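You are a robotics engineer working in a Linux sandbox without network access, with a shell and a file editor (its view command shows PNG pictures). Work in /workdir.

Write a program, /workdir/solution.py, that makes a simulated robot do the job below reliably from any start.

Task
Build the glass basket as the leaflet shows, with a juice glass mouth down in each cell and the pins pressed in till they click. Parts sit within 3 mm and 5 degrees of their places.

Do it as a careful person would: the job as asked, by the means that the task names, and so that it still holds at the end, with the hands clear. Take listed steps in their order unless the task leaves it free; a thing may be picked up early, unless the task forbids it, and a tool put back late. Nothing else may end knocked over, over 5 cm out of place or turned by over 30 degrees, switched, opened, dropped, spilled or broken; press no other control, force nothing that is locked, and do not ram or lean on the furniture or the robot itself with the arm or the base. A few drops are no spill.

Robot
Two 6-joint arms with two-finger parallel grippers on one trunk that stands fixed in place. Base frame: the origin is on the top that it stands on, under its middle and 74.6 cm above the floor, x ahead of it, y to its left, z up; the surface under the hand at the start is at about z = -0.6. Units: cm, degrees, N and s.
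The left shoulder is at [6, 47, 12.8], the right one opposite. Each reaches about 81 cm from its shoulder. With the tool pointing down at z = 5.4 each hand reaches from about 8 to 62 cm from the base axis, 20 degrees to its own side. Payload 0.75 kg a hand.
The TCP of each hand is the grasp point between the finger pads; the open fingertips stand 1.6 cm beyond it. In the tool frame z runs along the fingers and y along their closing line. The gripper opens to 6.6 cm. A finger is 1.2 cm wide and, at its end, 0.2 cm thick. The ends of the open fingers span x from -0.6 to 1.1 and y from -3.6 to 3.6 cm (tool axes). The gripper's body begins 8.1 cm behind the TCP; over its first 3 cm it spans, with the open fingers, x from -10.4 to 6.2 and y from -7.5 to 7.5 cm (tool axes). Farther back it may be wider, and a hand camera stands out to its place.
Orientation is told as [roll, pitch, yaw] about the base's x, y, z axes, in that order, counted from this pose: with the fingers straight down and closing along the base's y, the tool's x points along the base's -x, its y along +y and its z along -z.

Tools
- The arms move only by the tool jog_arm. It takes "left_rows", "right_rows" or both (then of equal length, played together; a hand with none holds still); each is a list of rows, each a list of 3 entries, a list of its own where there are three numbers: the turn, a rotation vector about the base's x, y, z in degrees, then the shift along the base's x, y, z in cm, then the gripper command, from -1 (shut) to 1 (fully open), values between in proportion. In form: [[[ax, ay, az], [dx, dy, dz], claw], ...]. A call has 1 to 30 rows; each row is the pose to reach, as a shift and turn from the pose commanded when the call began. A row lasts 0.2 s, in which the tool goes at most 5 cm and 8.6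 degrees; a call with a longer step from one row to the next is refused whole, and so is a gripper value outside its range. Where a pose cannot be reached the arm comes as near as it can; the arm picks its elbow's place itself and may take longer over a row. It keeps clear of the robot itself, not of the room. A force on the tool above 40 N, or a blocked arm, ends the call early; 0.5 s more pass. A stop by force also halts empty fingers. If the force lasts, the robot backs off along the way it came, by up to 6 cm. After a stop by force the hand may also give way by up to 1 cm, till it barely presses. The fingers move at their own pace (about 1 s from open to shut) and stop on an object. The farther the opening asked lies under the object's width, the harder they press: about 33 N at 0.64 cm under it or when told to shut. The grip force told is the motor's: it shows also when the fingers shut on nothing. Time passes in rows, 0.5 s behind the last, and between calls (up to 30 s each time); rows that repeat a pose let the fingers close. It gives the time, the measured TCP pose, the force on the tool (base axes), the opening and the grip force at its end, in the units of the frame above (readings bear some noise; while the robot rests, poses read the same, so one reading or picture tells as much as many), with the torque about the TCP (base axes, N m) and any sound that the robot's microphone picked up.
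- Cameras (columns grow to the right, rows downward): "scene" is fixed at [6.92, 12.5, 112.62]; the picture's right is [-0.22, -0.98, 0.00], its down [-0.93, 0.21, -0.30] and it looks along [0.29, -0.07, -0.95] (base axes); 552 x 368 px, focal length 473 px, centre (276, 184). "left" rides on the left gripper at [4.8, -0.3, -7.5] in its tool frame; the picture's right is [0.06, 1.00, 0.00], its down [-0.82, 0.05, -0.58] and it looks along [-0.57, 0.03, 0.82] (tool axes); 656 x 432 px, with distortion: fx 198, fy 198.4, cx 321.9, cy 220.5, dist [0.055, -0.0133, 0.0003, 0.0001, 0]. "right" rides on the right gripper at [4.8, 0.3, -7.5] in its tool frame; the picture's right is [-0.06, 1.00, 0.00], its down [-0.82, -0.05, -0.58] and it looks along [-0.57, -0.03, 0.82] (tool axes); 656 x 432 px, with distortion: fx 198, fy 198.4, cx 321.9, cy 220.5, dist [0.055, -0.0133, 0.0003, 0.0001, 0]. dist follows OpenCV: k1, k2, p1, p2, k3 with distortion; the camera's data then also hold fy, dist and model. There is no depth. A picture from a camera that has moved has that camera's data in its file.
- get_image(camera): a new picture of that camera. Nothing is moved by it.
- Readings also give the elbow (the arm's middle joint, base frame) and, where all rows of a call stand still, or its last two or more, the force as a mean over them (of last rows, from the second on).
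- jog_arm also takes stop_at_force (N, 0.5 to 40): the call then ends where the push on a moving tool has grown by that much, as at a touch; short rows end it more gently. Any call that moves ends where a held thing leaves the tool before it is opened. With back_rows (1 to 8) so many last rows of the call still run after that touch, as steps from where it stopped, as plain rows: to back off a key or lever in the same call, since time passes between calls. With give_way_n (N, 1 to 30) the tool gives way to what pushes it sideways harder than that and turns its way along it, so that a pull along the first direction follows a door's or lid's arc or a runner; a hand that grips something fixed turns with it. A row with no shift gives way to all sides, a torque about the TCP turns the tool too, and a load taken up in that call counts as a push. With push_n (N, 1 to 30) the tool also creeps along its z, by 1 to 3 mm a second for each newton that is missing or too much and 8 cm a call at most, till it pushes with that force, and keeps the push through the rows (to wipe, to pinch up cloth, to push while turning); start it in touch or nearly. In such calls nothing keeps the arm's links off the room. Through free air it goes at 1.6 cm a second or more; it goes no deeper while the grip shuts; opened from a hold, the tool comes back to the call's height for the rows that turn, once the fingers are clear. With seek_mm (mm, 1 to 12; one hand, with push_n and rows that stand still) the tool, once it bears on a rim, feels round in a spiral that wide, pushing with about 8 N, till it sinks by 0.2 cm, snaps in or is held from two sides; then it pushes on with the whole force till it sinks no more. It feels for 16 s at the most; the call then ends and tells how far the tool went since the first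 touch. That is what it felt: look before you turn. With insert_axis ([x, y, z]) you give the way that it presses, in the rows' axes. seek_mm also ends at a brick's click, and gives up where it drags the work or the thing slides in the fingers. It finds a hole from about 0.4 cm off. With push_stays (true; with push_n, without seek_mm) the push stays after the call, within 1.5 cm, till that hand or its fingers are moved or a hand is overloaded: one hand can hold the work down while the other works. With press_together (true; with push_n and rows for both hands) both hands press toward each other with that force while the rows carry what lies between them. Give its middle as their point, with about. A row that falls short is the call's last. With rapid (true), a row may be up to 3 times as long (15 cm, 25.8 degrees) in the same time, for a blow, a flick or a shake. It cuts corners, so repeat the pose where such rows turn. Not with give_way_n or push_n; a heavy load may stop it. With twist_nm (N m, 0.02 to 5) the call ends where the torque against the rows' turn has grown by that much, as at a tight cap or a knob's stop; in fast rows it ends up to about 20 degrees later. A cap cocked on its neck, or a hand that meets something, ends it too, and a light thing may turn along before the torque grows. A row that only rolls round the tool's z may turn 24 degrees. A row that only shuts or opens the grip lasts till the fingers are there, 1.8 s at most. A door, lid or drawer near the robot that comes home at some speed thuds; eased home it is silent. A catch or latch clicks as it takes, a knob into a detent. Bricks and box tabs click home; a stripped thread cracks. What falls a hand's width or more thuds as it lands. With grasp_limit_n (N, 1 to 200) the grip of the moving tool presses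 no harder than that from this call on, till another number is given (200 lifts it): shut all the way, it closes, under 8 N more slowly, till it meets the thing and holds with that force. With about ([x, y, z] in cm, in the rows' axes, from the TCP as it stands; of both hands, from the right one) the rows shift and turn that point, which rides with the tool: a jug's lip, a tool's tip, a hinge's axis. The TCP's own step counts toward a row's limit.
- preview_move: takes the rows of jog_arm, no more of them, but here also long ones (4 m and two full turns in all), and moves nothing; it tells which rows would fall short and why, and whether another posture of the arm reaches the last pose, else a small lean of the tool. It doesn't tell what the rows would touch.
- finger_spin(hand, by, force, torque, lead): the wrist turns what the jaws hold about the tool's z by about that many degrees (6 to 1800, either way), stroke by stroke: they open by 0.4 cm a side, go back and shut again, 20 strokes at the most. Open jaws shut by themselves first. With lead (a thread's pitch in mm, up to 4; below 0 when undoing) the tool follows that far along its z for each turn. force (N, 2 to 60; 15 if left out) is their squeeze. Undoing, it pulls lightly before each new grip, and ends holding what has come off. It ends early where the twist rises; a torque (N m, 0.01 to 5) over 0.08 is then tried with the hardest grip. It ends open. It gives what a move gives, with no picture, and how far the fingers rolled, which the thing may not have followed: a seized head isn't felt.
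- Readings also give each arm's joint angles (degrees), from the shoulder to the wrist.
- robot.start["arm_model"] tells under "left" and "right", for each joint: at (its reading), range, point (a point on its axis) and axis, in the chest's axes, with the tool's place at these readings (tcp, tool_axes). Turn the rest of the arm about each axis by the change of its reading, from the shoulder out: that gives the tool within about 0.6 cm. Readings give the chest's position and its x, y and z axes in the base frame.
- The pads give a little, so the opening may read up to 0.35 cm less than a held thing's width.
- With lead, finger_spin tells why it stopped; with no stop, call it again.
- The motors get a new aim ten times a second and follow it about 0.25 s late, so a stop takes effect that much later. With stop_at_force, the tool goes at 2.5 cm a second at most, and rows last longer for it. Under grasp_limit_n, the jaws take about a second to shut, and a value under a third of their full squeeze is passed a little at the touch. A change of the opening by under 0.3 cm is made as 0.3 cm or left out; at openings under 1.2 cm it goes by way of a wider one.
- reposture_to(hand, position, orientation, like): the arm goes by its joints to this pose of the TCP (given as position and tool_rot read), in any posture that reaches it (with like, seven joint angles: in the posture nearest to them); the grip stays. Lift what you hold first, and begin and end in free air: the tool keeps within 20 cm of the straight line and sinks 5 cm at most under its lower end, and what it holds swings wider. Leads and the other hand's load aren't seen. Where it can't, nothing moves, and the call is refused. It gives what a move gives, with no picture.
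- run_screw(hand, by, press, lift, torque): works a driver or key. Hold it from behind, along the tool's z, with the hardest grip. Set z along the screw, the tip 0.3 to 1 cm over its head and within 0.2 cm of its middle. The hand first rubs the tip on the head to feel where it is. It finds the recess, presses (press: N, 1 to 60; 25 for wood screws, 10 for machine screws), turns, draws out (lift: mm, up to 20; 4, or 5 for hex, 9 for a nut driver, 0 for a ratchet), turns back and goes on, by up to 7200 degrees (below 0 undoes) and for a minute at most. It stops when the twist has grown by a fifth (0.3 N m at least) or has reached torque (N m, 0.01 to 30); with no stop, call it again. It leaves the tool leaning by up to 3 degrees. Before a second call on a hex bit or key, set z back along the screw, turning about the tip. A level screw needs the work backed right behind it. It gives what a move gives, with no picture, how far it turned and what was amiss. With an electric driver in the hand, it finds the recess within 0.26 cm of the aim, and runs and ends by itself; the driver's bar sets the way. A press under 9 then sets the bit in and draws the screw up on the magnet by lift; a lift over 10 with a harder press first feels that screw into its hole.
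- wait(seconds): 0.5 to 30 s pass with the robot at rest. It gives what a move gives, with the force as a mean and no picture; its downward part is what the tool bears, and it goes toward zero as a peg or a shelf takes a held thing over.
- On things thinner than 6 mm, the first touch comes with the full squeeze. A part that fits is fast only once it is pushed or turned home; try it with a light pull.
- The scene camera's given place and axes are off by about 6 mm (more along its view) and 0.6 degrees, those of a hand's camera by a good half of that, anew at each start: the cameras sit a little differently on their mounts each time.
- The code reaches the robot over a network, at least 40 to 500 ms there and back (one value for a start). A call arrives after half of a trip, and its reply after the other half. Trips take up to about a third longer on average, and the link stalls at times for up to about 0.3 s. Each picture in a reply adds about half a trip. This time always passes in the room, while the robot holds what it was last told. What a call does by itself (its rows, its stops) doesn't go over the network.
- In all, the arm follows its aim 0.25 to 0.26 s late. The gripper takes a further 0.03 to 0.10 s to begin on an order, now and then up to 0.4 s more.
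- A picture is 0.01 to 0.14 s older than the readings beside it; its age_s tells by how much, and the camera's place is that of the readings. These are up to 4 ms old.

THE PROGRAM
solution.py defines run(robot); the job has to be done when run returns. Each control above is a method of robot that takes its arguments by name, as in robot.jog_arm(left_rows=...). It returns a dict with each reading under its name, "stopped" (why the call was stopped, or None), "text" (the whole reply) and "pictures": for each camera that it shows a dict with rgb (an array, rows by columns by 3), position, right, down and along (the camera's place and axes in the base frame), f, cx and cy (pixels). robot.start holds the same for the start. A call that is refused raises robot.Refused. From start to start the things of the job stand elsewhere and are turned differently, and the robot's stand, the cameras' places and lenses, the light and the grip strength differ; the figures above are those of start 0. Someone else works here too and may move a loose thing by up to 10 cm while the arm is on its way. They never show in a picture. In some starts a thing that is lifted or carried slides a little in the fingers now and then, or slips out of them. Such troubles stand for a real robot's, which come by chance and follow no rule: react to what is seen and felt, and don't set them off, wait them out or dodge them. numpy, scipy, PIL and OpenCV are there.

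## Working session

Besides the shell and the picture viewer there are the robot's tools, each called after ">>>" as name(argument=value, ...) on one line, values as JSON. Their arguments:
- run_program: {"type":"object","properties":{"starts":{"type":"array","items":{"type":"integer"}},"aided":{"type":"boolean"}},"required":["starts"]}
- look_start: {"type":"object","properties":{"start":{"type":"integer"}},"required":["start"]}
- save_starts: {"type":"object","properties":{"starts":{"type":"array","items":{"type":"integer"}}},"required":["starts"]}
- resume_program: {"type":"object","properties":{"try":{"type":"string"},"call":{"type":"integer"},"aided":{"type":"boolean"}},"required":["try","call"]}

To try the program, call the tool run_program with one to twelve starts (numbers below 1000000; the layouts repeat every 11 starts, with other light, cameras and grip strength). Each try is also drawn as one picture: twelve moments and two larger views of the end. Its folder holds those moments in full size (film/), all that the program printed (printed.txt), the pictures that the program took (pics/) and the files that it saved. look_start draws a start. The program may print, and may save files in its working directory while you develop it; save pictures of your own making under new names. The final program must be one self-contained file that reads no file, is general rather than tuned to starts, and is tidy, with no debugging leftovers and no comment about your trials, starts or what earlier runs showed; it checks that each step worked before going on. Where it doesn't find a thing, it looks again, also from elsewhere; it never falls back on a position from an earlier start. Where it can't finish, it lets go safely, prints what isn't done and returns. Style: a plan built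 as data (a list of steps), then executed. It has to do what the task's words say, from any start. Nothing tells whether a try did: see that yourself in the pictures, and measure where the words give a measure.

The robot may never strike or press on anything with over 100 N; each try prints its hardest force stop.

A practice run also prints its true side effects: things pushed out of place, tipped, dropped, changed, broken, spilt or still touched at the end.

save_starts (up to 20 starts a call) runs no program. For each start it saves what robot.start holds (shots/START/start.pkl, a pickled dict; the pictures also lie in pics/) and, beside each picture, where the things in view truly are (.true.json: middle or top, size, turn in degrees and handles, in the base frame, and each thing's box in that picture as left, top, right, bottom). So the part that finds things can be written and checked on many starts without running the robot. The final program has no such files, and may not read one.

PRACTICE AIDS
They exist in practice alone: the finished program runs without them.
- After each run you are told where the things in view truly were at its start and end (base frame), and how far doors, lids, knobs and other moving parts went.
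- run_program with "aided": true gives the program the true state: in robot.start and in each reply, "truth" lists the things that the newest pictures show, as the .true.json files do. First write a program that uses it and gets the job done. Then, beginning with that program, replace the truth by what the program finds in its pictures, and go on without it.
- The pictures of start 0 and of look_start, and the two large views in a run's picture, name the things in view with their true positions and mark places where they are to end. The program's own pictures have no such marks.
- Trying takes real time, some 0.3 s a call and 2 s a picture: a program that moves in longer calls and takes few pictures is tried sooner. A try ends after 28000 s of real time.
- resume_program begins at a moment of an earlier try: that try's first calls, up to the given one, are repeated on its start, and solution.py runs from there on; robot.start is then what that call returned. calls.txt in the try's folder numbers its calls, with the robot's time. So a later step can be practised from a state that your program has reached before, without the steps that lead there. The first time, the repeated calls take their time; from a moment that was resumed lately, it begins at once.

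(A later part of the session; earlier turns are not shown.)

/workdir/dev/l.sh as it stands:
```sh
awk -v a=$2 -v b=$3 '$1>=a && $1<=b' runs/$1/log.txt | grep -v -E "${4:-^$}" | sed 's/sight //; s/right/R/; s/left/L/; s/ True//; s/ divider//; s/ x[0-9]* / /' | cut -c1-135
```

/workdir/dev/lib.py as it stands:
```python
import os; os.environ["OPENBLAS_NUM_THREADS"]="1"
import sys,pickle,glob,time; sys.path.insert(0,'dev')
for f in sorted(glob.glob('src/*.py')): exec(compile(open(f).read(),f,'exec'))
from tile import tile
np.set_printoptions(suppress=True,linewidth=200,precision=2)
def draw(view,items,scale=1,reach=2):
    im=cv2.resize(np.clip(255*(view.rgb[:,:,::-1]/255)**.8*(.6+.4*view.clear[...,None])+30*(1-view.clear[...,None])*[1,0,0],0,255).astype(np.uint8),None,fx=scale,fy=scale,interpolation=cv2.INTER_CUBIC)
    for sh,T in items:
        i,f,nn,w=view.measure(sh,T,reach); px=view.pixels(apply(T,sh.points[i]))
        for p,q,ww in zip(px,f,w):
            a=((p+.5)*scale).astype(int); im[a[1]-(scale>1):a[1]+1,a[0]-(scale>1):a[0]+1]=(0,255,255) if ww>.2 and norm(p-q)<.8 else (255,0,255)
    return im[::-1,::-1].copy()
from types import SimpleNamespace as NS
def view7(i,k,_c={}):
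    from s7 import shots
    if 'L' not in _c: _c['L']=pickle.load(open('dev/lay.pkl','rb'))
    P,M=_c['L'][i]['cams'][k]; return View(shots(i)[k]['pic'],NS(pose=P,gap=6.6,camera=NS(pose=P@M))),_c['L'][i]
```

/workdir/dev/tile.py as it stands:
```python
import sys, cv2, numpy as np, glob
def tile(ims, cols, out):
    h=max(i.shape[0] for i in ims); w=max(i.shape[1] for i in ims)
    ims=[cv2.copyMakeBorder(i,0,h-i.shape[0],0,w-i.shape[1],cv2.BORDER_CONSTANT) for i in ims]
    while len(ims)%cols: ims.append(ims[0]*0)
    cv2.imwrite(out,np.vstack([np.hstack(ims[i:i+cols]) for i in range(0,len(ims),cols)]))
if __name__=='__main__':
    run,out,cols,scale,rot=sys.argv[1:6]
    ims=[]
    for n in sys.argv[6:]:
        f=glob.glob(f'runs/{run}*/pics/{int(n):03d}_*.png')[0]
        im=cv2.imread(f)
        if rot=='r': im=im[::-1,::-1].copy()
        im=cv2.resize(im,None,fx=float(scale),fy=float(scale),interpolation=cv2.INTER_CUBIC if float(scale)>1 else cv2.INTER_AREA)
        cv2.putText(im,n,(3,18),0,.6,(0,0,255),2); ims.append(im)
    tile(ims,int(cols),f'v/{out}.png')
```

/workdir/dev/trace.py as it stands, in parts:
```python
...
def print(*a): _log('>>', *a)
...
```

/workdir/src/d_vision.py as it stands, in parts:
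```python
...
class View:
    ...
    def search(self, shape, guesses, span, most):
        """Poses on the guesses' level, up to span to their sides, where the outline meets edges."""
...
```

```bash
cd /workdir && sh dev/l.sh 020_start28 575 670 'travel|grip' | head -110; cat dev/trace.py
```

```text
575 slide L [24 -5.45 13.2] off [-.03 .19 -.38 .29 .12 -.08] F [1.9 -10.7 1.4] gap 4.66
576 slide L [24 -5.45 12.4] off [.08 .18 -.34 .18 -.18 -.01] F [.3 -.1 .4] gap 4.62
577 slide L [24 -5.44 11.6] off [.03 .17 -.03 .02 -.06 -.02] F [.1 -2.7 2.1] gap 4.62
578 R pic578 basket 0.72 n308 [-.01 -.01 0 .01 -0 .01] at [29.6 3.07 6.19]
579 L pic579 basket 0.66 n196 [.03 .02 -0 -0 .04 -.02] at [29.6 3.08 6.19]
579 L pic579 glass 0.72 n67 [-.06 .01 -.51 -.86 -2.12 .05] at [23.5 -4.93 11.8]
579 -- riding glass -0.67 [-.07 .15 -.79 -.83 -2.21 .05]
580 slide L [24 -5.45 11.5] off [.15 .26 .01 -.02 .08 .02] F [-2.9 11.2 -.5] gap 4.62
581 slide L [24 -5.45 10.7] off [.15 .24 -.01 -.02 .07 -.03] F [.5 -1.9 1.3] gap 4.62
582 slide L [24 -5.45 9.88] off [.18 .35 -.29 -.08 -.01 .03] F [.9 -2.6 1] gap 4.62
583 slide L [24 -5.45 9.07] off [.14 .2 .17 -.24 .11 .02] F [-2.5 9.3 .4] gap 4.62
584 slide L [24 -5.45 8.26] off [.16 .12 .48 -.42 -.13 .05] F [-.3 -.3 6.8] gap 4.62
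585 R pic585 basket 0.83 n284 [-.01 -.01 0 .01 .01 -0] at [29.6 3.07 6.19]
586 L pic586 basket 0.64 n178 [.04 -.04 -.01 .04 -.02 -.1] at [29.6 3.06 6.19]
586 L pic586 glass 0.84 n67 [.01 -.03 -.02 .31 .15 -.03] at [23.7 -4.98 8.98]
586 -- riding glass 0.23 [.15 .13 .23 -.15 .03 .13]
588 slide L [24.2 -5.32 13.4] off [.02 .11 .15 -.26 -.28 -.14] F [.4 -.9 -3.7] gap 5.5
590 R pic590 basket 0.82 n303 [-0 .01 0 -0 .01 .01] at [29.6 3.06 6.19]
591 L pic591 basket 0.62 n307 [-.03 .01 -.01 .07 .06 .04] at [29.6 3.07 6.18]
591 L pic591 glass 0.84 n84 [.15 .07 .19 .17 -.04 0] at [23.7 -5.03 8.94]
591 ++ placed glass [.16 .06 .19 .17 -.05 -0]
591 -- riding glass 0.2 [.15 .07 .19 .22 .01 -15]
591 == choose frame 1.5 L tip [0 11.6 -2.6] tilt 0 skew 0 from [27.4 34.9 4.15]
593 L pic593 frame 0.67 n247 [.23 -.08 -.02 -.39 .07 .06] at [27.6 34.8 4.12]
595 slide L [30.3 46.1 6.55] off [-.09 .13 -.03 .25 .33 .15] F [.4 .3 3.2] gap 2.07
596 slide L [30.3 46.1 3.11] off [-.16 -.02 .03 -.25 .34 .24] F [.9 .5 2.5] gap 2.07
597 slide L [30.3 46.1 3.11] off [-.06 .09 -.05 .08 -.13 -.04] F [.6 -.1 3.2] gap 2.07
599 slide L [30.2 46.2 5.99] off [-.06 .23 .24 .21 -.09 -.47] F [.5 -.8 -7.8] gap 0.44
601 R pic601 basket 0.72 n313 [0 -.03 0 .01 -.01 -.04] at [29.6 3.03 6.19]
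602 L pic602 basket 0.55 n107 [-.04 .01 .05 -.09 -.02 .08] at [29.6 3.03 6.2]
602 R pic601 frame 0.84 n646 [-.16 -.03 -.08 1.4 -.15 .2] at [29.1 2.18 15.3]
603 slide L [29.1 14.6 11.1] off [-.26 .1 -.08 .05 .09 .17] F [1.2 -1.3 .9] gap 0.44
604 R pic604 frame 0.87 n659 [-.02 -0 -.03 .12 .11 -.03] at [29.3 3.12 12.3]
605 slide L [29.2 14.6 10.5] off [-.15 .05 .16 -.03 .08 .07] F [-.9 -.1 1.5] gap 0.44
606 slide L [29.2 14.6 10.5] off [-.02 -.01 .06 -.24 .05 -.13] F [-2.1 2.3 -1] gap 0.44
607 slide L [29.2 14.6 9.62] off [.01 .02 .13 -.12 -.05 -.09] F [.9 -.6 1] gap 0.44
608 slide L [29.2 14.6 8.75] off [.02 .02 .35 -.31 -.08 -.06] F [.3 -.8 12.6] gap 0.44
609 R pic609 frame 0.88 n631 [.02 -.02 -.09 .4 -.07 -.09] at [29.6 3.03 10.4]
609 -- riding frame 0.12 [.03 0 .07 .09 -.14 -.14]
611 slide L [29.2 14.5 13.8] off [.13 -.2 .24 -.42 -.47 -.23] F [1.2 -.5 -3.5] gap 1.34
613 R pic613 frame 0.86 n646 [-.38 -.24 .45 -1.78 -.3 -.23] at [29.2 2.78 10.8]
613 ++ placed frame [-.4 -.21 .45 -1.8 -.16 -.23]
613 ?? TROUBLE the frame does not sit R
613 >> Trouble with 'put on the frame': the frame does not sit R
616 R pic616 basket False 0.41 n147 [-.47 -.4 .04 .01 .09 -.76] at [29.6 3.03 6.2]
616 seek R pic616 basket False 0.41 n147 [-.47 -.4 .04 .01 .09 -.76] at [29.6 3.03 6.2]
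618 R pic618 basket False 0.40 n141 [.11 -.11 -.13 -.16 .1 .87] at [29.6 3.03 6.2]
618 seek R pic618 basket False 0.40 n141 [.11 -.11 -.13 -.16 .1 .87] at [29.6 3.03 6.2]
620 R pic620 basket False 0.26 n103 [.09 -.12 -.01 -0 .02 .3] at [29.6 3.03 6.2]
620 seek R pic620 basket False 0.27 n129 [3.62 1.33 .17 .04 -.51 -.56] at [29.6 3.03 6.2]
622 R pic622 basket False 0.77 n23 [3.89 2.22 .35 .22 -.64 3.43] at [29.6 3.03 6.2]
622 seek R pic622 basket False 0.10 n22 [.27 .16 .02 .02 -.04 .31] at [29.6 3.03 6.2]
624 R pic624 basket False 0.36 n127 [.05 -.12 -.14 -.15 .18 .71] at [29.6 3.03 6.2]
624 seek R pic624 basket False 0.39 n80 [6.24 1.82 .06 .17 -.36 1.28] at [29.6 3.03 6.2]
626 R pic626 basket False 0.27 n162 [.04 -.34 .15 .06 -.11 -.48] at [29.6 3.03 6.2]
626 seek R pic626 basket False 0.32 n94 [.57 6.92 .01 .21 -.08 1.02] at [29.6 3.03 6.2]
626 ?? TROUBLE the basket is not to be seen
626 >> Trouble with 'put on the frame': the basket is not to be seen
629 R pic629 basket False 0.41 n149 [-.33 -.45 -.04 -.06 .03 .75] at [29.6 3.03 6.2]
629 seek R pic629 basket False 0.41 n149 [-.33 -.45 -.04 -.06 .03 .75] at [29.6 3.03 6.2]
631 R pic631 basket False 0.38 n143 [.11 -.13 -.07 -.1 .06 .87] at [29.6 3.03 6.2]
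631 seek R pic631 basket False 0.38 n140 [.11 -.18 -.11 -.13 .12 .76] at [29.6 3.03 6.2]
633 R pic633 basket False 0.28 n77 [-.53 -1.74 -.04 -.05 .09 -1.94] at [29.6 3.03 6.2]
633 seek R pic633 basket False 0.28 n77 [-.53 -1.74 -.04 -.05 .09 -1.94] at [29.6 3.03 6.2]
635 R pic635 basket False 0.49 n24 [4.28 1.79 .18 .02 -.33 1.34] at [29.6 3.03 6.2]
635 seek R pic635 basket False 0.07 n26 [-.77 -.18 -.02 -.01 .05 -.34] at [29.6 3.03 6.2]
637 R pic637 basket False 0.32 n124 [.07 -.26 -.13 -.16 .11 .58] at [29.6 3.03 6.2]
637 seek R pic637 basket False 0.32 n124 [.06 -.26 -.14 -.17 .15 .58] at [29.6 3.03 6.2]
639 R pic639 basket False 0.38 n89 [.74 6.89 -.06 .02 0 .79] at [29.6 3.03 6.2]
639 seek R pic639 basket False 0.38 n89 [.74 6.89 -.06 .02 0 .79] at [29.6 3.03 6.2]
639 ?? TROUBLE the basket is not to be seen
639 >> Trouble with 'put on the frame': the basket is not to be seen
642 R pic642 basket False 0.41 n145 [-.21 -.8 -.01 -.02 -0 .62] at [29.6 3.03 6.2]
642 seek R pic642 basket False 0.41 n145 [-.21 -.8 -.01 -.02 -0 .62] at [29.6 3.03 6.2]
644 R pic644 basket False 0.37 n154 [.1 -.1 -.14 -.16 .11 .72] at [29.6 3.03 6.2]
644 seek R pic644 basket False 0.37 n154 [.1 -.1 -.14 -.16 .11 .72] at [29.6 3.03 6.2]
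646 R pic646 basket False 0.29 n90 [.27 -.03 -0 .06 -.08 -1.36] at [29.6 3.03 6.2]
646 seek R pic646 basket False 0.33 n113 [3.62 -2.07 .08 -.16 -.16 -.15] at [29.6 3.03 6.2]
648 R pic648 basket False 0.59 n24 [4.49 .68 .11 .07 -.17 -.01] at [29.6 3.03 6.2]
648 seek R pic648 basket False 0.19 n78 [3.7 -.11 .03 -.02 -.07 7.98] at [29.6 3.03 6.2]
650 R pic650 basket False 0.33 n124 [0 .05 -.12 -.09 .08 .74] at [29.6 3.03 6.2]
650 seek R pic650 basket False 0.40 n77 [6.39 .53 .04 .03 -.1 1.11] at [29.6 3.03 6.2]
652 R pic652 basket False 0.37 n112 [-2.53 6.59 -.25 -.12 .21 .97] at [29.6 3.03 6.2]
652 seek R pic652 basket False 0.37 n112 [-2.53 6.59 -.25 -.12 .21 .97] at [29.6 3.03 6.2]
652 ?? TROUBLE the basket is not to be seen
652 >> Trouble with 'put on the frame': the basket is not to be seen
655 R pic655 basket False 0.41 n148 [-.27 -.72 -.01 .03 .24 .86] at [29.6 3.03 6.2]
655 seek R pic655 basket False 0.41 n148 [-.27 -.72 -.01 .03 .24 .86] at [29.6 3.03 6.2]
657 R pic657 basket False 0.35 n143 [.12 -0 -.15 -.16 .15 .7] at [29.6 3.03 6.2]
657 seek R pic657 basket False 0.35 n143 [.11 -.02 -.18 -.15 .16 .71] at [29.6 3.03 6.2]
659 R pic659 basket False 0.31 n121 [3.79 -2.18 .03 -.16 -.13 -.01] at [29.6 3.03 6.2]
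659 seek R pic659 basket False 0.31 n121 [3.79 -2.18 .03 -.16 -.13 -.01] at [29.6 3.03 6.2]
661 R pic661 basket False 0.55 n30 [4.34 1.28 .09 -.05 -.19 3] at [29.6 3.03 6.2]
661 seek R pic661 basket False 0.32 n41 [4.41 .4 .1 .13 -.09 6.8] at [29.6 3.03 6.2]
663 R pic663 basket False 0.34 n125 [.03 -.17 -.13 -.09 .1 .65] at [29.6 3.03 6.2]
663 seek R pic663 basket False 0.34 n91 [6.45 -.28 -.02 -.02 .01 .69] at [29.6 3.03 6.2]
665 R pic665 basket False 0.41 n107 [-2.47 6.6 -.24 -.11 .23 .95] at [29.6 3.03 6.2]
665 seek R pic665 basket False 0.41 n107 [-2.47 6.6 -.24 -.11 .23 .95] at [29.6 3.03 6.2]
665 ?? TROUBLE the basket is not to be seen
665 >> Trouble with 'put on the frame': the basket is not to be seen
666 >> Not done: put on the frame; set in the rear R pin; set in the front right pin; set in the rear L pin; set in the front left pin;
666 cal [.77 -.69 .44 -1.71 .87 1.44 -.14 .14 -.07 -.05] [.16 -.14 -0 .41 .57 -.73 -.08 .27 -.07 -.17] table -0.8865010893194575 cpu 25


# ======================================================== development tracing
import pickle, traceback, sys, time
np.set_printoptions(suppress=True, linewidth=250, precision=2)
_T = dict(n=0, t=0, depth=0); _MOVES = []; _FITS = []; _TRACES = []; _LOG = open('log.txt', 'w')
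def _fmt(x): return '[' + ' '.join(f'{v:.2f}'.rstrip('0').rstrip('.').replace('0.', '.') if abs(v) < 1 else f'{v:.3g}' for v in x) + ']' if isinstance(x, (np.ndarray, list)) and not isinstance(x[0], str) else x
def _log(*a): _print(_T['n'], *[_fmt(x) for x in a], file=_LOG, flush=True)
class _Robot:
    def __init__(s, r): s.r, s.start, s.Refused = r, r.start, r.Refused
    def __getattr__(s, name):
        def call(**k):
            _T['n'] += 1; r = getattr(s.r, name)(**k); _T['t'] = r.get('t', _T['t'])
            if name != 'get_image': _T['reply'] = r; 'click' in r['text'] and _log('!! CLICK', [l for l in r['text'].split(chr(10)) if 'click' in l])
            extra = {a: b for a, b in r.items() if a not in s.start and 'mean' not in a and a != 'taken' and 'allow' not in a and 'so far' not in a}
            if extra or r.get('stopped'): _log('!!', r.get('stopped') or str(extra)[:200])
            return r
        return call
def _wrap(owner, name, after=None, before=None):
    old = globals()[name] if owner is None else getattr(owner, name)
    def new(*a, **k):
        st = before(*a, **k) if before else None
        _T['depth'] += 1
        try: r = old(*a, **k)
        finally: _T['depth'] -= 1
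        if after: after(r, st, *a, **k)
        return r
    globals().__setitem__(name, new) if owner is None else setattr(owner, name, new)
_wrap(View, '__init__', lambda r, st, v, p, h: v.__dict__.update(n=_T['n']))
_wrap(View, 'fit', lambda r, st, v, *a: _T.setdefault('fits', []).append(r))
_wrap(View, 'locate', lambda r, st, *a: _T.update(located=r))
def _seen(word):
    def before(sc, h, th, *a, **k): h.look(); _T.update(fits=[], pre=dict(prior=th.pose, cam0=h.camera.pose, tool0=h.pose, doubt=sc.belief.doubt(sc.sensitivity(h, th)), blocks=sc.surroundings(h, th).blocks.astype(np.float32))); return th.pose
    def after(r, st, sc, h, th, *a, **k):
        b = _T['located'] if word == 'sight' else max(_T['fits'], key=lambda f: f.score * (f.count > 40), default=None)
        if b is None: return _log(word, h.side, th.kind.name, r, 'no fits')
        _log(word, h.side, f'pic{h.look().n}', th.kind.name, r, f'{b.score:.2f} n{b.count} x{len(_T["fits"])}', gap_to(b.pose, st), 'at', th.pose[:3, 3])
        _FITS.append(dict(n=h.look().n, side=h.side, kind=th.kind.name, ok=r, score=b.score, pose=th.pose if r else b.pose, tool=h.pose, camera=h.camera.pose, gap=h.gap, all=[(t.kind.name, t.pose) for t in sc.things if t is not th], **_T['pre']))
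    _wrap(Scene, word, after, before)
_seen('sight'); _seen('seek')
_wrap(Scene, 'calibrate', lambda r, st, sc, h: _log('calibrate', h.side, r, sc.belief.mean[h.camera.part]))
_wrap(Scene, '__init__', lambda r, st, sc, *a: _T.update(scene=sc))
_wrap(Hand, 'play', lambda r, st, h, path, free=True, **k: _MOVES.append(dict(n=_T['n'], side=h.side, q0=st[0], slack=st[1], path=np.array(path), q=h.arm.joints, free=free, load=h.load is not None, C=h.command, sense=h.sense)), lambda h, *a, **k: (h.arm.joints, h.sense))
_wrap(Hand, 'slide', lambda r, st, h, goal, *a, **k: _log('slide', h.side, goal[:3, 3], 'off', gap_to(h.pose, goal), 'F', r[h.side + '_ft_force'], 'gap', h.gap))
_wrap(Hand, 'grip', lambda r, st, h, o, **k: _log('grip', h.side, round(o, 2), h.gap, _T['reply'][h.side + '_finger_force'], 'moved', gap_to(h.pose, st)), lambda h, *a, **k: h.pose)
_wrap(None, 'travel', lambda r, st, sc, h, goal, *a, **k: _log('travel', h.side, goal[:3, 3], 'off', gap_to(h.pose, goal), 'q', h.arm.joints.round()))
_wrap(Hand, 'swing', None, lambda h, c, pace: pace < 1 and _log('** slow'))
_wrap(None, 'choose', lambda w, st, *a: _log('== choose', w.part.kind.name, f'{w.cost:.1f}', w.hand.side, 'tip', (w.grip.tool @ FINGERTIPS)[:3, 3], 'tilt', round(180 - lean(w.grip.tool)), 'skew', w.grip.skew, 'from', w.part.pose[:3, 3]))
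_wrap(None, 'riding', lambda r, st, p, f: _log('-- riding', p.kind.name, round(r, 2), gap_to(p.pose, f)))
_wrap(None, 'spot_glasses', lambda r, st, sc, h, *a: _log('spot', f'pic{h.look().n}', *[f'{"du"[int(g.pose[2, 2] < 0)]}{g.pose[:2, 3].round(1)}' for g in sc.loose(GLASS)]))
_wrap(None, 'confirm', lambda r, st, sc, p, h: _log('++ placed', p.kind.name, gap_to(p.local, st)), lambda sc, p, h: p.local)
_wrap(None, 'polished', lambda r, st, *a: _T.setdefault('merits', []).append(r[0]))
_wrap(Trace, '__init__', lambda r, st, t, sc, h, p: _TRACES.append(dict(n=t.view.n, kind=p.kind.name, tool=h.pose, camera=h.camera.pose, gap=h.gap, lost=p.lost, home=p.pose, floor=sc.table.pose[2, 3], blocks=sc.surroundings(h, p).blocks, all=[(x.kind.name, x.pose) for x in sc.things if x is not p])))
_wrap(None, 'hunt', lambda r, st, sc, p: _log('>> hunted', p.kind.name, np.sort(_T.pop('merits'))[::-1][:8], 'at', p.pose[:3, 3], 'z', p.pose[:3, 2], 'x', p.pose[:3, 0]))
_wrap(None, 'reach_for', None, lambda sc, w, p: w.part.base in sc.hands and _log('== handover', f'{w.cost:.1f}', w.hand.side, 'tilt', round(180 - lean(w.grip.tool)), w.part.pose[:3, 3], w.part.pose[:3, 2]))
_wrap(None, 'centre', None, lambda *a: _log('++ centre'))
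Trouble.__init__ = lambda s, m='': (_log('?? TROUBLE', m), _T.update(tr=_T.get('tr', 0) + 1, last=f"{_T['n']} {m}"), Exception.__init__(s, m))[2]
_print = print
def print(*a): _log('>>', *a)
_run = run
def run(robot):
    t = time.process_time()
    try: _run(_Robot(robot))
    except Exception: _print(traceback.format_exc()[-400:]); _log(traceback.format_exc())
    sc = _T['scene']; _log('cal', *[sc.belief.mean[h.arm.part] for h in sc.hands], 'table', sc.table.pose[2, 3], 'cpu', time.process_time() - t)
    _print('built', len(sc.done), '/', len(PLAN), 'troubles', _T.get('tr', 0), _T.get('last', '')[:90])
    pickle.dump(dict(moves=_MOVES, fits=_FITS, traces=_TRACES), open('trace.pkl', 'wb'))
```

```bash
cd /workdir && sh dev/l.sh 020_start28 607 613 'xxx' | head -20; python3 dev/show.py 020_start28 2 1 r609 r613 r618 r620; cat src/c_parts.py | head -120
```

```text
607 slide L [29.2 14.6 9.62] off [.01 .02 .13 -.12 -.05 -.09] F [.9 -.6 1] gap 0.44
608 slide L [29.2 14.6 8.75] off [.02 .02 .35 -.31 -.08 -.06] F [.3 -.8 12.6] gap 0.44
609 R pic609 frame 0.88 n631 [.02 -.02 -.09 .4 -.07 -.09] at [29.6 3.03 10.4]
609 -- riding frame 0.12 [.03 0 .07 .09 -.14 -.14]
610 grip L 1.34 1.34 0.1 moved [.03 -.1 .07 -.41 .06 -.01]
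611 slide L [29.2 14.5 13.8] off [.13 -.2 .24 -.42 -.47 -.23] F [1.2 -.5 -3.5] gap 1.34
612 grip L 6.6 6.58 0.1 moved [-.01 .05 .18 .12 .02 .59]
613 R pic613 frame 0.86 n646 [-.38 -.24 .45 -1.78 -.3 -.23] at [29.2 2.78 10.8]
613 ++ placed frame [-.4 -.21 .45 -1.8 -.16 -.23]
613 ?? TROUBLE the frame does not sit R
613 >> Trouble with 'put on the frame': the frame does not sit R


# ---------------------------------------------------------------- parts
# A part's origin is the middle of its top as it stands in the finished basket,
# with x pointing away from the tag's pocket. The rack's origin is on the table.

INNER = np.array([9.8, 11.3, 0.0])
POST = np.array([10.6, 12.1, 0.0])
GROOVE = np.array([3.33, 3.83, 0.0])
SIDES = ((EX, EY), (-EX, EY), (EY, EX), (-EY, EX))
WALL, FLOOR, BASKET_HEIGHT, FRAME_HEIGHT, TAB_LENGTH = 0.5, -6.4, 7.0, 4.1, 0.85
DIVIDER_HEIGHT, DIVIDER_THICKNESS = 5.6, 0.4
GLASS_HEIGHT, GLASS_BASE, GLASS_MOUTH, TRAY_FLOOR = 9.0, 2.3, 2.7, 0.6
PIN_HEIGHT, PIN_HEAD, HEAD_RADIUS, SHAFT_RADIUS = 7.1, 1.4, 0.99, 0.31
TAG_HEIGHT, TAG_HALF, TAG_THICKNESS, TAG_WORD = 5.4, 2.18, 0.6, 1.55
POCKET = np.array([-11.9, 0.0, -5.1])
RACK_FLOOR, RACK_PITCH, PIN_PITCH, PIN_PROUD = 0.8, 3.0, 5.0, 3.7
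PIN_BLOCK = np.array([4.47, -17.5, 3.97])
TAG_STAND = np.array([3.49, -26.18, RACK_FLOOR])


def walls_shape(colour, height, slot_rows=()):
    shape = Shape(colour)
    shape.panel(0 * EZ, INNER * EX, INNER * EY, EZ, "rim", 0.4, hole=True)
    for out, along in SIDES:
        inside, outside, half = out * INNER, out * (INNER + WALL), along * INNER
        shape.edge(outside - 0.97 * half, outside + 0.97 * half, EZ, out, "rim", 0.4)
        shape.block(inside - half - height * EZ, outside + half)
        for share in np.arange(10) - 4.5:
            for top, bottom in slot_rows:
                middle = share * along * (0.1733 * INNER + 0.116) + (top + bottom) / 2 * EZ
                for face, normal in ((outside, out), (inside, -out)):
                    shape.panel(face + middle, 0.25 * along, (top - bottom) / 2 * EZ, normal, "slot", 0.8, hole=True)
    for a, b in CORNERS:
        top = POST * (a, b, 0)
        shape.circle(top, 1.1, EZ, "post", 24)
        shape.circle(top, 0.36, EZ, "post", 12, hole=True)
        shape.round_block(top - height * EZ, 1.1, height)
    return shape


def basket_shape():
    shape = walls_shape("grey", BASKET_HEIGHT, ((-1.14, -2.68), (-3.33, -5.42)))
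    for x in (np.arange(14) - 6.5) * 1.3:
        for y in (np.arange(16) - 7.5) * 1.3:
            shape.panel(np.array([x, y, FLOOR]), 0.425 * EX, 0.425 * EY, EZ, "grid", 1, hole=True)
    for out, along in SIDES:
        for middle in (out * INNER + along * GROOVE, out * INNER - along * GROOVE):
            shape.block(middle - 0.6 * along + FLOOR * EZ, middle + 0.6 * along - 0.55 * out - 0.5 * EZ)
    shape.block((-12.4, -2.55, -5.45), (-10.3, 2.55, -2.8))
    return shape


def frame_shape():
    shape = walls_shape("green", FRAME_HEIGHT)
    foot = -FRAME_HEIGHT * EZ
    shape.panel(foot, INNER * EX, INNER * EY, -EZ, "rim", 0.4, hole=True)
    for out, along in SIDES:
        outside, half = out * (INNER + WALL), 0.97 * along * INNER
        shape.edge(foot + outside - half, foot + outside + half, -EZ, out, "rim", 0.4)
        for middle in (outside + 6.6 * along, outside - 6.6 * along):
            tip = middle + 0.47 * out + foot - TAB_LENGTH * EZ
            shape.block(middle - 0.9 * along - 3.06 * EZ, tip + 0.9 * along)
            shape.edge(tip - 0.9 * along, tip + 0.9 * along, -EZ, out, "rim")
    for a, b in CORNERS:
        shape.circle(foot + POST * (a, b, 0), 1.1, -EZ, "post", 24)
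        shape.mantle(foot + POST * (a, b, 0), 1.1, FRAME_HEIGHT, 1.1)
    return shape


def slab_shape(colour, half, height, thickness, chamfer, notches=()):
    """An upright plate with chamfered corners, and notches in its top edge."""
    shape = Shape(colour)
    end = [(half - chamfer, -height), (half, chamfer - height), (half, -chamfer), (half - chamfer, 0)]
    shape.plate(end + list(notches) + [(-y, z) for y, z in end[::-1]], thickness, spacing=0.35)
    shape.block((-thickness / 2, -half, chamfer - height), (thickness / 2, half, -chamfer))
    shape.block((-thickness / 2, chamfer - half, -height), (thickness / 2, half - chamfer, 0))
    return shape


def divider_shape(colour, half, slot):
    middle = -DIVIDER_HEIGHT / 2
    notch = ((0.68, 0), (0.28, -0.68), (0.28, middle), (-0.28, middle), (-0.28, -0.68), (-0.68, 0))
    shape = slab_shape(colour, half, DIVIDER_HEIGHT, DIVIDER_THICKNESS, 0.48,
                       [(at + y, z) for at in (slot, -slot) for y, z in notch])
    for cell in np.array([-1, 0, 1]) * (2 * half + 0.2) / 3:
        for y in (cell - 1.4, cell, cell + 1.4):
            shape.plate([(y + 0.3 * a, middle + 1.4 * b) for a, b in CORNERS], DIVIDER_THICKNESS, "slot", 0.9, hole=True)
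    return shape


def glass_shape():
    shape = Shape("glass")
    mouth = -GLASS_HEIGHT * EZ
    shape.circle(0 * EZ, GLASS_BASE, EZ, "base", 36)
    shape.circle(mouth, GLASS_MOUTH, -EZ, "mouth", 36)
    shape.mantle(mouth, GLASS_MOUTH, GLASS_HEIGHT, GLASS_BASE, 36)
    shape.round_block(mouth, GLASS_BASE, GLASS_HEIGHT)
    shape.round_block(mouth, (GLASS_BASE + GLASS_MOUTH) / 2, 0.45 * GLASS_HEIGHT)
    return shape


def pin_shape():
    shape = Shape("red")
    tip = (0.25 - PIN_HEIGHT) * EZ
    shape.circle(0 * EZ, HEAD_RADIUS - 0.13, EZ)
    shape.circle(-PIN_HEAD * EZ, HEAD_RADIUS, -EZ)
    shape.circle(tip, SHAFT_RADIUS, -EZ, count=20)
    shape.mantle(-PIN_HEAD * EZ, HEAD_RADIUS, PIN_HEAD - 0.15, HEAD_RADIUS, spacing=0.3)
    shape.mantle(tip, SHAFT_RADIUS, -PIN_HEAD - tip[2], SHAFT_RADIUS, spacing=0.3)
    shape.round_block(-PIN_HEAD * EZ, HEAD_RADIUS - 0.05, PIN_HEAD - 0.1)
    return shape.block((-0.2, -0.2, -PIN_HEIGHT), (0.2, 0.2, -PIN_HEAD))


def rack_shape():
    shape = Shape("white")
    shape.panel(np.array([4.4, -8.98, RACK_FLOOR]), 6.0 * EX, 20.92 * EY, EZ, "plate", 1)
    for x in np.arange(4) * RACK_PITCH:
        for a, b in CORNERS:
            shape.block((x + 0.3 * a, 5.22 * b, RACK_FLOOR), (x + 0.76 * a, 6.78 * b, 3.56))
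```

View /workdir/v/a.png

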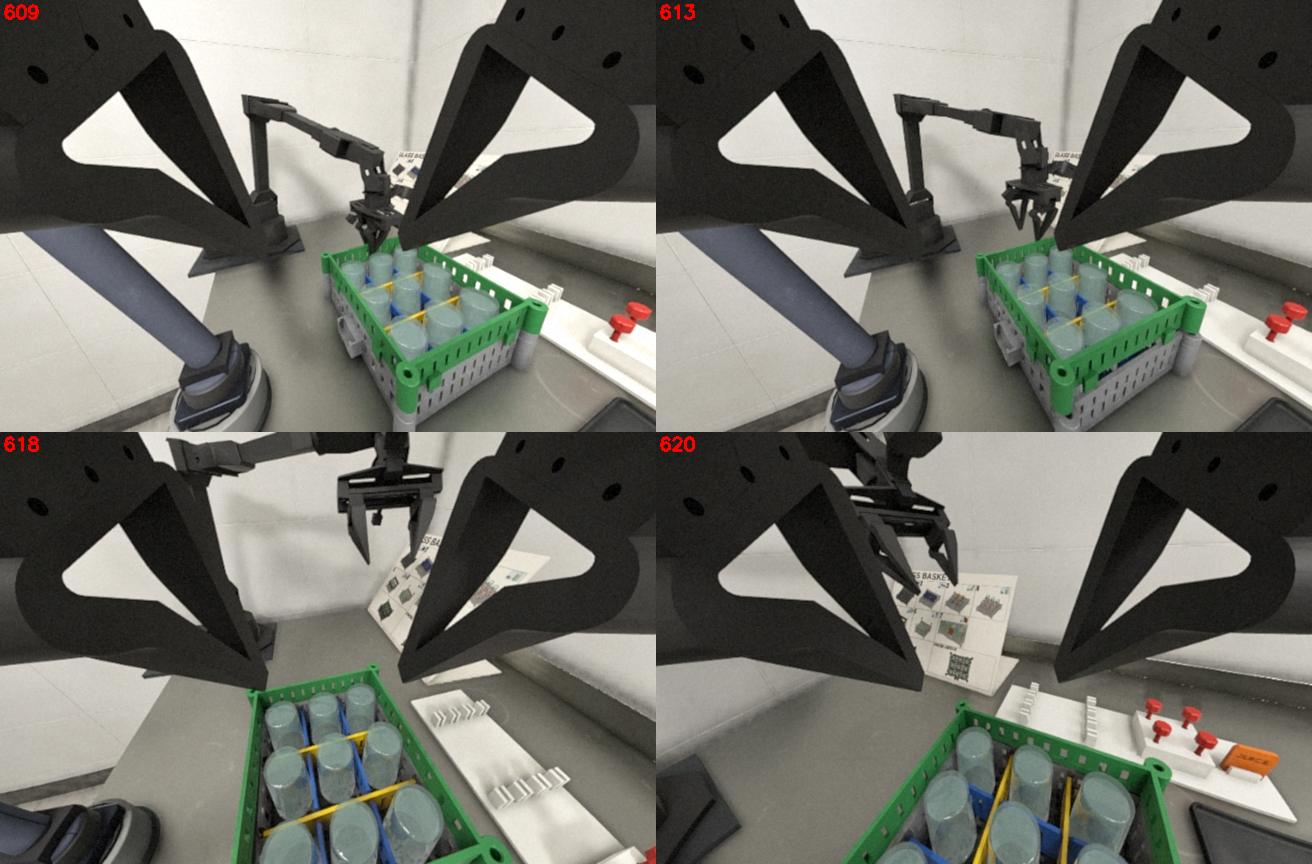

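```bash
cd /workdir && python3 dev/show.py 020_start28 3 2 r604:310,220,570,432 r609:310,220,570,432 r613:310,220,570,432
```

```text
(no output)
```

View /workdir/v/a.png

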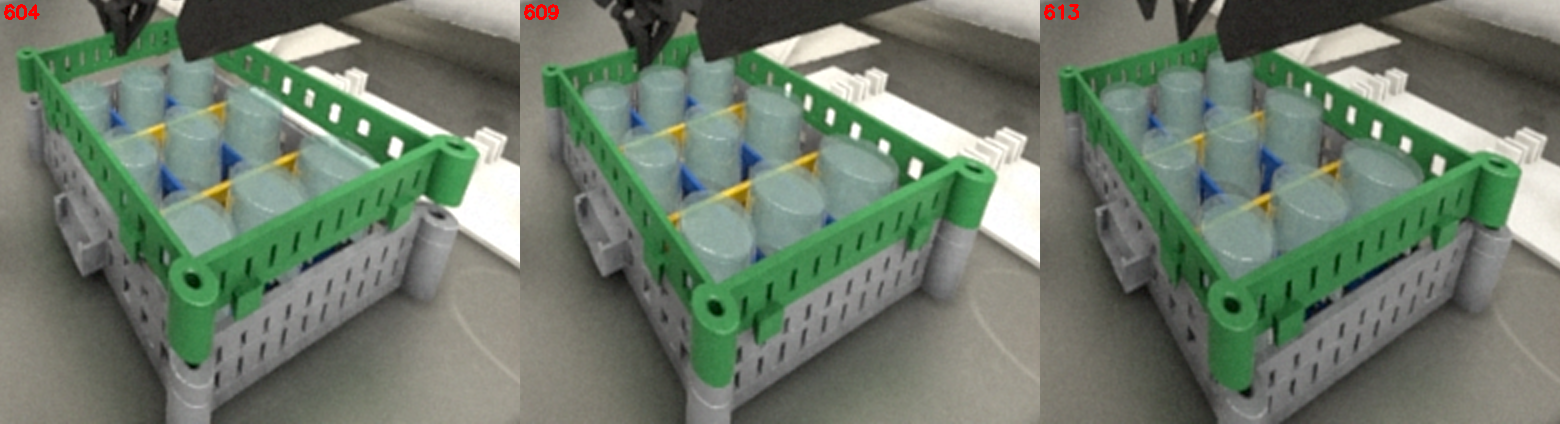

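```bash
cd /workdir && grep -E "^ *(608|610|611|612)\b" runs/020_start28/calls.txt | cut -c1-900; for r in runs/01[4-9]_* runs/020_*; do echo -n "$(basename $r) "; grep -E "placed frame" $r/log.txt | tail -1; done 2>/dev/null | grep placed | head -50; ls runs/020_start28 runs/020_start28/film
```

```text
608 1013.3 s jog_arm
610 1015.9 s jog_arm
611 1017.9 s jog_arm
612 1019.7 s jog_arm
014_start11 624 ++ placed frame [.06 -.01 .09 0 -.02 -.33]
014_start12 561 ++ placed frame [.04 .01 .08 .03 -.1 .08]
014_start13 014_start14 014_start15 014_start17 541 ++ placed frame [.09 0 .1 .07 .01 -.1]
015_start13 624 ++ placed frame [.02 .04 .1 .18 -.11 -.23]
015_start14 559 ++ placed frame [.1 .05 .04 .17 -.22 .02]
015_start16 587 ++ placed frame [.12 -.04 .08 .08 -.09 -.1]
015_start18 532 ++ placed frame [.15 .06 -.03 .1 -.39 -.2]
015_start19 577 ++ placed frame [.04 .05 .04 .15 -0 -.1]
015_start20 609 ++ placed frame [.14 .03 -.01 .11 -.41 -.22]
015_start21 551 ++ placed frame [.02 .03 .09 .01 -.09 .21]
015_start22 603 ++ placed frame [.03 .02 .08 .06 -.02 .06]
016_start13 017_start0 329 ++ placed frame [.07 0 .09 0 -.09 -.04]
017_start1 301 ++ placed frame [.09 -.01 .06 .14 -.1 -.15]
017_start3 271 ++ placed frame [.12 .02 .03 .08 -.12 -.09]
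017_start8 305 ++ placed frame [-.02 .04 .06 .14 -.23 -.13]
019_start15 312 ++ placed frame [.08 -.03 .09 .04 -.15 -.04]
019_start4 632 ++ placed frame [.11 .02 .03 .09 -.18 -.08]
019_start6 310 ++ placed frame [-.02 .08 .09 .13 -.17 -.06]
019_start9 312 ++ placed frame [.12 .04 -0 .18 -.31 -.19]
020_start125 621 ++ placed frame [.1 -.07 .13 .08 -.09 0]
020_start23 541 ++ placed frame [.07 -.03 .08 .06 -.11 -0]
020_start24 541 ++ placed frame [-.1 -.53 .04 .16 -.16 -1.14]
020_start25 644 ++ placed frame [.09 0 .02 .11 -.09 -.05]
020_start26 605 ++ placed frame [.04 -.02 .15 -0 -.12 -.01]
020_start28 613 ++ placed frame [-.4 -.21 .45 -1.8 -.16 -.23]
020_start29 584 ++ placed frame [.08 .04 .01 .19 -.36 -.12]
020_start32 618 ++ placed frame [.04 -0 .08 .07 -.1 .19]
runs/020_start28:
calls.txt
film
film.png
log.txt
pics
printed.txt
solution.py
trace.pkl

runs/020_start28/film:
00_0s.png
01_45s.png
02_89s.png
03_132s.png
04_190s.png
05_270s.png
06_421s.png
07_582s.png
08_721s.png
09_845s.png
10_1058s.png
11_1181s.png
```

```bash
cd /workdir && sh dev/l.sh 020_start24 526 545 'xxx' | head -40; cat > dev/m1.py <<'E'
import sys; sys.path.insert(0,'dev')
from lib import *
import pickle
np.set_printoptions(precision=2,suppress=True,linewidth=200)
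run=sys.argv[1]; T=pickle.load(open(f'runs/{run}/trace.pkl','rb'))
for m in T['moves']:
    if int(sys.argv[2])<=m['n']<=int(sys.argv[3]):
        print(m['n'],m['side'],'q0',m['q0'],'q',m['q'],'sense',m['slack'],'->',m['sense'],'C',m['C'][:3,3]); print(m['path']-m['q0'])
E
python3 dev/m1.py 020_start28 608 611; head -30 dev/lib.py
```

```text
526 travel L [36.5 9.74 15.4] off [-.01 -.35 -.32 -.13 .21 -.21] q [-49 25 69 -4 88 -38]
527 R pic527 basket 0.78 n292 [-.08 -.04 -.07 -.08 .04 .1] at [33.9 -1.59 6.35]
528 L pic528 basket 0.50 n107 [-.04 .05 .07 -.03 -.03 -.11] at [33.9 -1.57 6.36]
528 R pic527 frame 0.79 n674 [-.11 0 -.11 1.13 -.51 -.05] at [33.9 -1.93 16]
529 slide L [36.5 9.72 11.3] off [-.04 -.01 -.32 .02 -.11 -.11] F [.5 -.4 -1.4] gap 0.46
530 R pic530 frame 0.79 n715 [-.05 .04 -.04 .3 .25 .03] at [33.8 -1.52 12.2]
531 slide L [36.5 9.67 10.7] off [-.05 .01 .13 -.07 .13 -.19] F [1.4 -1.9 -.1] gap 0.46
532 slide L [36.5 9.67 10.7] off [.04 .11 .06 -.02 .01 .2] F [-1.3 1.8 -1.1] gap 0.46
533 slide L [36.5 9.67 10.7] off [.02 .02 -.17 .19 .06 .18] F [-2.6 3.3 -2.2] gap 0.46
534 slide L [36.5 9.67 10.7] off [.04 .01 -.12 .09 -.01 -.02] F [3 -1.7 -4.6] gap 0.46
535 slide L [36.5 9.67 9.84] off [.01 .03 .01 .08 -.09 -.59] F [-1.7 2.6 -1.4] gap 0.46
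536 slide L [36.5 9.67 8.97] off [.04 -.01 .39 -.31 -.32 -.14] F [1.9 -1.2 10.7] gap 0.46
537 R pic537 frame 0.81 n686 [.04 -.01 -.11 .41 .25 -.14] at [34 -1.56 10.5]
537 -- riding frame 0.11 [.05 -0 .08 .11 -.07 -.28]
538 grip L 1.36 1.35 0.0 moved [-.12 -.24 -.15 -.08 .12 -.1]
539 slide L [36.4 9.42 13.8] off [.04 -.16 .52 -.53 -.33 .02] F [2 -1.1 -3] gap 1.35
540 grip L 6.6 6.57 0.1 moved [.03 -.02 .13 -.12 -.08 .01]
541 R pic541 frame 0.80 n720 [-.19 -.51 .04 .12 -.19 -1.14] at [33.7 -2.07 10.5]
541 ++ placed frame [-.1 -.53 .04 .16 -.16 -1.14]
541 -- riding frame 0.11 [-.19 -.51 .04 .12 -.19 -1.14]
541 == choose pin 0.0 R tip [.34 0 -1.43] tilt 25 skew 0 from [55.3 -24.7 7.03]
542 travel L [45.7 14.9 28.4] off [.17 .09 .18 -.32 -.43 .02] q [-24 21 58 -38 90 71]
543 travel R [55.3 -24.7 11.1] off [-.01 -.58 -.39 -.18 .12 -.12] q [25 22 85 -3 47 1]
544 R pic544 rack 0.50 n261 [.06 .08 .15 .06 .16 -.29] at [50.7 -4.04 -.68]
544 R pic544 pin 0.70 n41 [.09 -.02 .04 .26 .51 -.03] at [55.4 -24.7 7.1]
545 grip R 3.48 3.46 0.1 moved [.12 .08 .03 .17 -.15 .04]
608 left q0 [-54.88  11.65 100.87   0.83  65.63 -59.5 ] q [-54.82  12.04 101.68   0.73  64.25 -59.4 ] sense [ 0.93  1.    1.   -0.26 -1.    0.01] -> [ 0.91  1.    1.   -0.27 -1.    0.31] C [29.91 13.66  8.03]
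[[-0.01  0.27  0.3   0.01 -0.54 -0.04]
 [-0.02  0.55  0.6   0.02 -1.07 -0.07]
 [-0.03  0.84  0.89  0.02 -1.6  -0.11]
 [-0.03  0.84  0.89  0.02 -1.6  -0.11]]
611 left q0 [-54.72  11.99 101.62   0.4   64.08 -59.16] q [-54.81   9.1   95.87   0.62  72.12 -59.24] sense [ 0.91  1.    1.   -0.27 -1.    0.31] -> [ 0.91 -1.   -1.   -0.22  1.   -0.01] C [30.17 13.36 14.55]
[[-0.   -0.55 -0.8   0.01  1.35 -0.03]
 [ 0.   -1.08 -1.63  0.03  2.71 -0.07]
 [ 0.   -1.57 -2.51  0.04  4.07 -0.1 ]
 [ 0.   -2.02 -3.42  0.05  5.44 -0.13]
 [ 0.   -2.45 -4.36  0.06  6.82 -0.16]
 [ 0.   -2.84 -5.35  0.07  8.2  -0.19]
 [ 0.   -2.84 -5.35  0.07  8.2  -0.19]]
import os; os.environ["OPENBLAS_NUM_THREADS"]="1"
import sys,pickle,glob,time; sys.path.insert(0,'dev')
for f in sorted(glob.glob('src/*.py')): exec(compile(open(f).read(),f,'exec'))
from tile import tile
np.set_printoptions(suppress=True,linewidth=200,precision=2)
def draw(view,items,scale=1,reach=2):
    im=cv2.resize(np.clip(255*(view.rgb[:,:,::-1]/255)**.8*(.6+.4*view.clear[...,None])+30*(1-view.clear[...,None])*[1,0,0],0,255).astype(np.uint8),None,fx=scale,fy=scale,interpolation=cv2.INTER_CUBIC)
    for sh,T in items:
        i,f,nn,w=view.measure(sh,T,reach); px=view.pixels(apply(T,sh.points[i]))
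        for p,q,ww in zip(px,f,w):
            a=((p+.5)*scale).astype(int); im[a[1]-(scale>1):a[1]+1,a[0]-(scale>1):a[0]+1]=(0,255,255) if ww>.2 and norm(p-q)<.8 else (255,0,255)
    return im[::-1,::-1].copy()
from types import SimpleNamespace as NS
def view7(i,k,_c={}):
    from s7 import shots
    if 'L' not in _c: _c['L']=pickle.load(open('dev/lay.pkl','rb'))
    P,M=_c['L'][i]['cams'][k]; return View(shots(i)[k]['pic'],NS(pose=P,gap=6.6,camera=NS(pose=P@M))),_c['L'][i]
```

```bash
cd /workdir && cat > dev/p2.py <<'E'
import re,glob,numpy as np
V=lambda s:[np.array([float(x) for x in m.split()]) for m in re.findall(r'\[([-\d. e]+)\]',s)]
for f in sorted(glob.glob('runs/01[4-9]_*/log.txt')+glob.glob('runs/02*/log.txt')):
    out=[];on=False
    for l in open(f):
        if ' frame True' in l: fz=V(l)[-1][2]
        if '== choose pin' in l:
            on='tip [0 0 0]' in l or bool(re.search(r'tilt (8|16|24) ',l)); c=None; zs=[]; snap=0; tilt=re.search(r'tilt (\d+)',l)[1]; side=l.split()[5][0]; shut=False
        if not on: continue
        if re.search(r'sight .* pin ',l) and c is None: pz=V(l)[-1][2]
        if ' grip ' in l and l.split()[3]=='0': shut=True
        if 'snap' in l: snap=1
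        if ' slide ' in l and shut:
            g,o,F=V(l)[:3]
            if c is None: c=g[2]-.8-pz; f0=fz
            zs.append(g[2]+o[2]-c-f0-1.4)
        if '++ placed pin' in l and zs: out.append(f'{side}{tilt}{"*" if snap else "-"} {min(zs):.2f}/{V(l)[0][2]:.2f}'); on=False
    if out: print(f.split('/')[1],' | '.join(out))
E
python3 dev/p2.py; grep -l "basket is not where" runs/0*/log.txt | head -20
```

```text
014_start11 r0- 0.06/0.14 | r0- 0.20/0.26 | r0- 0.26/0.28 | r0- 0.23/0.20 | l0- 0.26/0.23 | l0- 0.24/0.12
014_start12 r16* 0.29/0.14 | r0* 0.27/0.30 | l0- 1.20/0.90 | l0* 0.27/0.08 | l0* 0.32/0.16
014_start17 r8* 0.31/0.17 | r0* 0.32/0.26 | l0* 0.31/0.14 | l0- 1.17/0.97 | l0* 0.34/0.12
015_start13 r0* 0.20/0.13 | r0* 0.30/0.15 | l16* 0.14/0.09 | l0* 0.23/0.11
015_start14 r8* 0.39/0.15 | r0* 0.30/0.22 | l0* 0.19/0.16 | l0* 0.15/0.15
015_start16 r0* 0.34/0.26 | r0* 0.31/0.22 | l0* 0.28/0.34 | l0* 0.27/0.16
015_start18 r0- 1.86/1.74 | r0* 0.11/0.16 | r0* 0.36/0.13 | l0* 0.26/0.20 | l0* 0.23/0.14
015_start19 r8* 0.39/0.24 | r0* 0.39/0.33 | l0- 2.59/2.44 | l0* 0.39/0.20 | l0* 0.40/0.18
015_start20 r8* 0.29/0.18 | r0- 2.22/2.17 | r0- 1.16/1.16 | r0* 0.38/0.35 | l0* 0.28/0.18 | l0* 0.36/0.23
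015_start21 r8* 0.06/0.15 | r0- 2.63/2.60 | r0* 0.29/0.34 | l0* 0.14/0.19 | l0* 0.29/0.11
015_start22 r0* 0.12/0.17 | r0- 1.12/1.16 | r0* 0.33/0.28 | l8* 0.24/0.21 | l0* 0.44/0.18
020_start125 r8* 0.31/0.16 | r0* 0.36/0.51 | l0* 0.15/0.10 | l0* 0.28/0.26
020_start23 r16* 0.21/0.16 | r0* 0.24/0.48 | l0* 0.29/0.07 | l0* 0.24/0.17
runs/010_start0/log.txtTraceback (most recent call last):
  File "/workdir/dev/p2.py", line 14, in <module>
    g,o,F=V(l)[:3]
    ^^^^^
ValueError: not enough values to unpack (expected 3, got 0)
```

```bash
cd /workdir && sed -i "s/if ' slide ' in l and shut/if l.split()[1:2]==['slide'] and shut/" dev/p2.py; python3 dev/p2.py | tail -9; grep -n -B12 -A3 "basket is not where" runs/010_start0/log.txt | cut -c1-150 | head -40; grep -E "seek .* basket True" runs/01[1-9]*/log.txt runs/02*/log.txt | awk -F'[][]' '{split($2,a," "); split($1,b,":"); if (b[2]+0>30 && (a[1]^2+a[2]^2>1)) print}' | cut -c1-160 | head
```

```text
015_start21 r8* 0.06/0.15 | r0- 2.63/2.60 | r0* 0.29/0.34 | l0* 0.14/0.19 | l0* 0.29/0.11
015_start22 r0* 0.12/0.17 | r0- 1.12/1.16 | r0* 0.33/0.28 | l8* 0.24/0.21 | l0* 0.44/0.18
020_start125 r8* 0.31/0.16 | r0* 0.36/0.51 | l0* 0.15/0.10 | l0* 0.28/0.26
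020_start23 r16* 0.21/0.16 | r0* 0.24/0.48 | l0* 0.29/0.07 | l0* 0.24/0.17
020_start24 r0* 0.27/0.09 | r0* 1.22/0.52 | r0- 0.31/0.50 | r0- 0.37/0.52 | r0- 0.32/0.57
020_start25 r8* 0.31/0.25 | r0* 0.21/0.42 | l0* 0.42/0.39 | l0* 0.25/0.20
020_start26 r8* 0.37/0.20 | r0* 0.40/0.46 | l0* 0.42/0.23 | l0* 0.33/0.20
020_start29 r0* 0.10/0.19 | r0* 0.34/0.55 | l0* 0.26/0.25 | l0* 0.44/0.31
020_start32 r8* 0.31/0.26 | r0* 0.42/0.39 | l0* 0.19/0.40 | l0* 0.27/0.15
18-  17   39.1  travel right [49.73 -1.46  9.72] off [-0.13 -0.14 -0.14  0.41  1.67 -0.21] q [ 39.  48.  44.  26.  69. -55.]
19-  18   39.1  sight right pic18 rack True 0.50 n762 x9 [-0.05  0.   -0.16  0.05 -0.09  0.1 ] at [49.61 -1.05 -0.78]
20-  18   39.1  sight right pic18 long divider True 1.00 n125 x1 [-0.01  0.    0.   -0.05 -0.31 -0.  ] at [49.6  -1.06  5.62]
21-  19   42.4  grip right 1.7 1.65 0.1 moved [ 0.06  0.01  0.09  0.31 -0.01  0.2 ]
22-  20   43.9  slide right [49.61 -1.53  8.  ] off [ 0.02 -0.01 -0.14  0.21  0.21 -0.15] F [13.0, 9.8, 1.0] gap 1.65
23-  21   45.6  slide right [49.61 -1.53  5.3 ] off [-0.14 -0.07  0.01 -0.15 -0.03  0.11] F [-0.2, -0.9, 2.2] gap 1.65
24-  22   46.7  slide right [49.61 -1.53  5.3 ] off [-0.07  0.06 -0.03 -0.05  0.22  0.16] F [-8.5, -7.4, -0.2] gap 1.65
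25-  23   48.2  grip right 0 0.28 33.3 moved [-0.03  0.05  0.04  0.2   0.08  0.05]
26-  24   50.1  slide right [49.51 -1.42  8.71] off [ 0.11  0.15 -0.1  -0.25 -0.03  0.19] F [1.4, 0.9, -4.0] gap 0.28
27-  25   52.9  travel right [35.84 -1.74 13.59] off [-0.01 -0.01  0.11 -0.42 -0.42  0.08] q [ 51.  21.  83.  21.  50. -43.]
28-  26   52.9  sight left pic26 basket False 0.38 n879 x9 [-0.31  0.27  0.    0.01 -0.    0.49] at [32.56 -1.08  6.21]
29-  27   52.9  sight right pic27 basket False 0.33 n871 x9 [0.15 0.3  0.08 0.25 0.03 0.3 ] at [32.56 -1.08  6.21]
30:  27   52.9  ?? TROUBLE the basket is not where it was
31-  28   56.2  travel right [35.84 -1.74 13.59] off [ 0.03 -0.04 -0.07  0.02 -0.11 -0.11] q [ 51.  21.  83.  22.  50. -44.]
32-  29   56.2  sight left pic29 basket False 0.38 n879 x9 [-0.32  0.28  0.01  0.01 -0.04  0.59] at [32.56 -1.08  6.21]
33-  30   56.2  sight right pic30 basket False 0.32 n874 x9 [0.15 0.38 0.03 0.13 0.14 0.55] at [32.56 -1.08  6.21]
34:  30   56.2  ?? TROUBLE the basket is not where it was
35-  30   56.2  cal [-0.87 -0.29  0.07 -0.14 -2.58  3.56 -0.06  0.02 -0.12 -0.01] [-0.85  0.02  0.09  0.12  1.31 -1.09 -0.05 -0.06 -0.06 -0.01] table 
runs/011_start4/log.txt:147 seek right pic147 basket True 0.85 n409 x10 [-1.36 -.53 -.03 -.01 .03 -.02] at [32.8 6.39 6.52]
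runs/013_start3/log.txt:563 seek right pic563 basket True 0.49 n148 x11 [.94 6.29 -.01 -.01 -.04 -.53] at [28.8 14 5.89]
runs/013_start4/log.txt:553 seek right pic553 basket True 0.51 n327 x11 [-.24 -1.53 -.04 -.03 .01 -4.49] at [33.7 5.36 6.61]
runs/013_start5/log.txt:614 seek right pic614 basket True 0.46 n32 x11 [2.48 2.31 0 0 -0 .3] at [32.1 1.72 6.84]
runs/013_start8/log.txt:556 seek right pic556 basket True 0.56 n48 x11 [-.41 2.08 -0 .01 -.02 -.37] at [28 7.31 6.12]
runs/013_start8/log.txt:561 seek right pic561 basket True 0.45 n54 x11 [1.87 5.28 0 -0 .02 .69] at [29.8 12.6 6.12]
```

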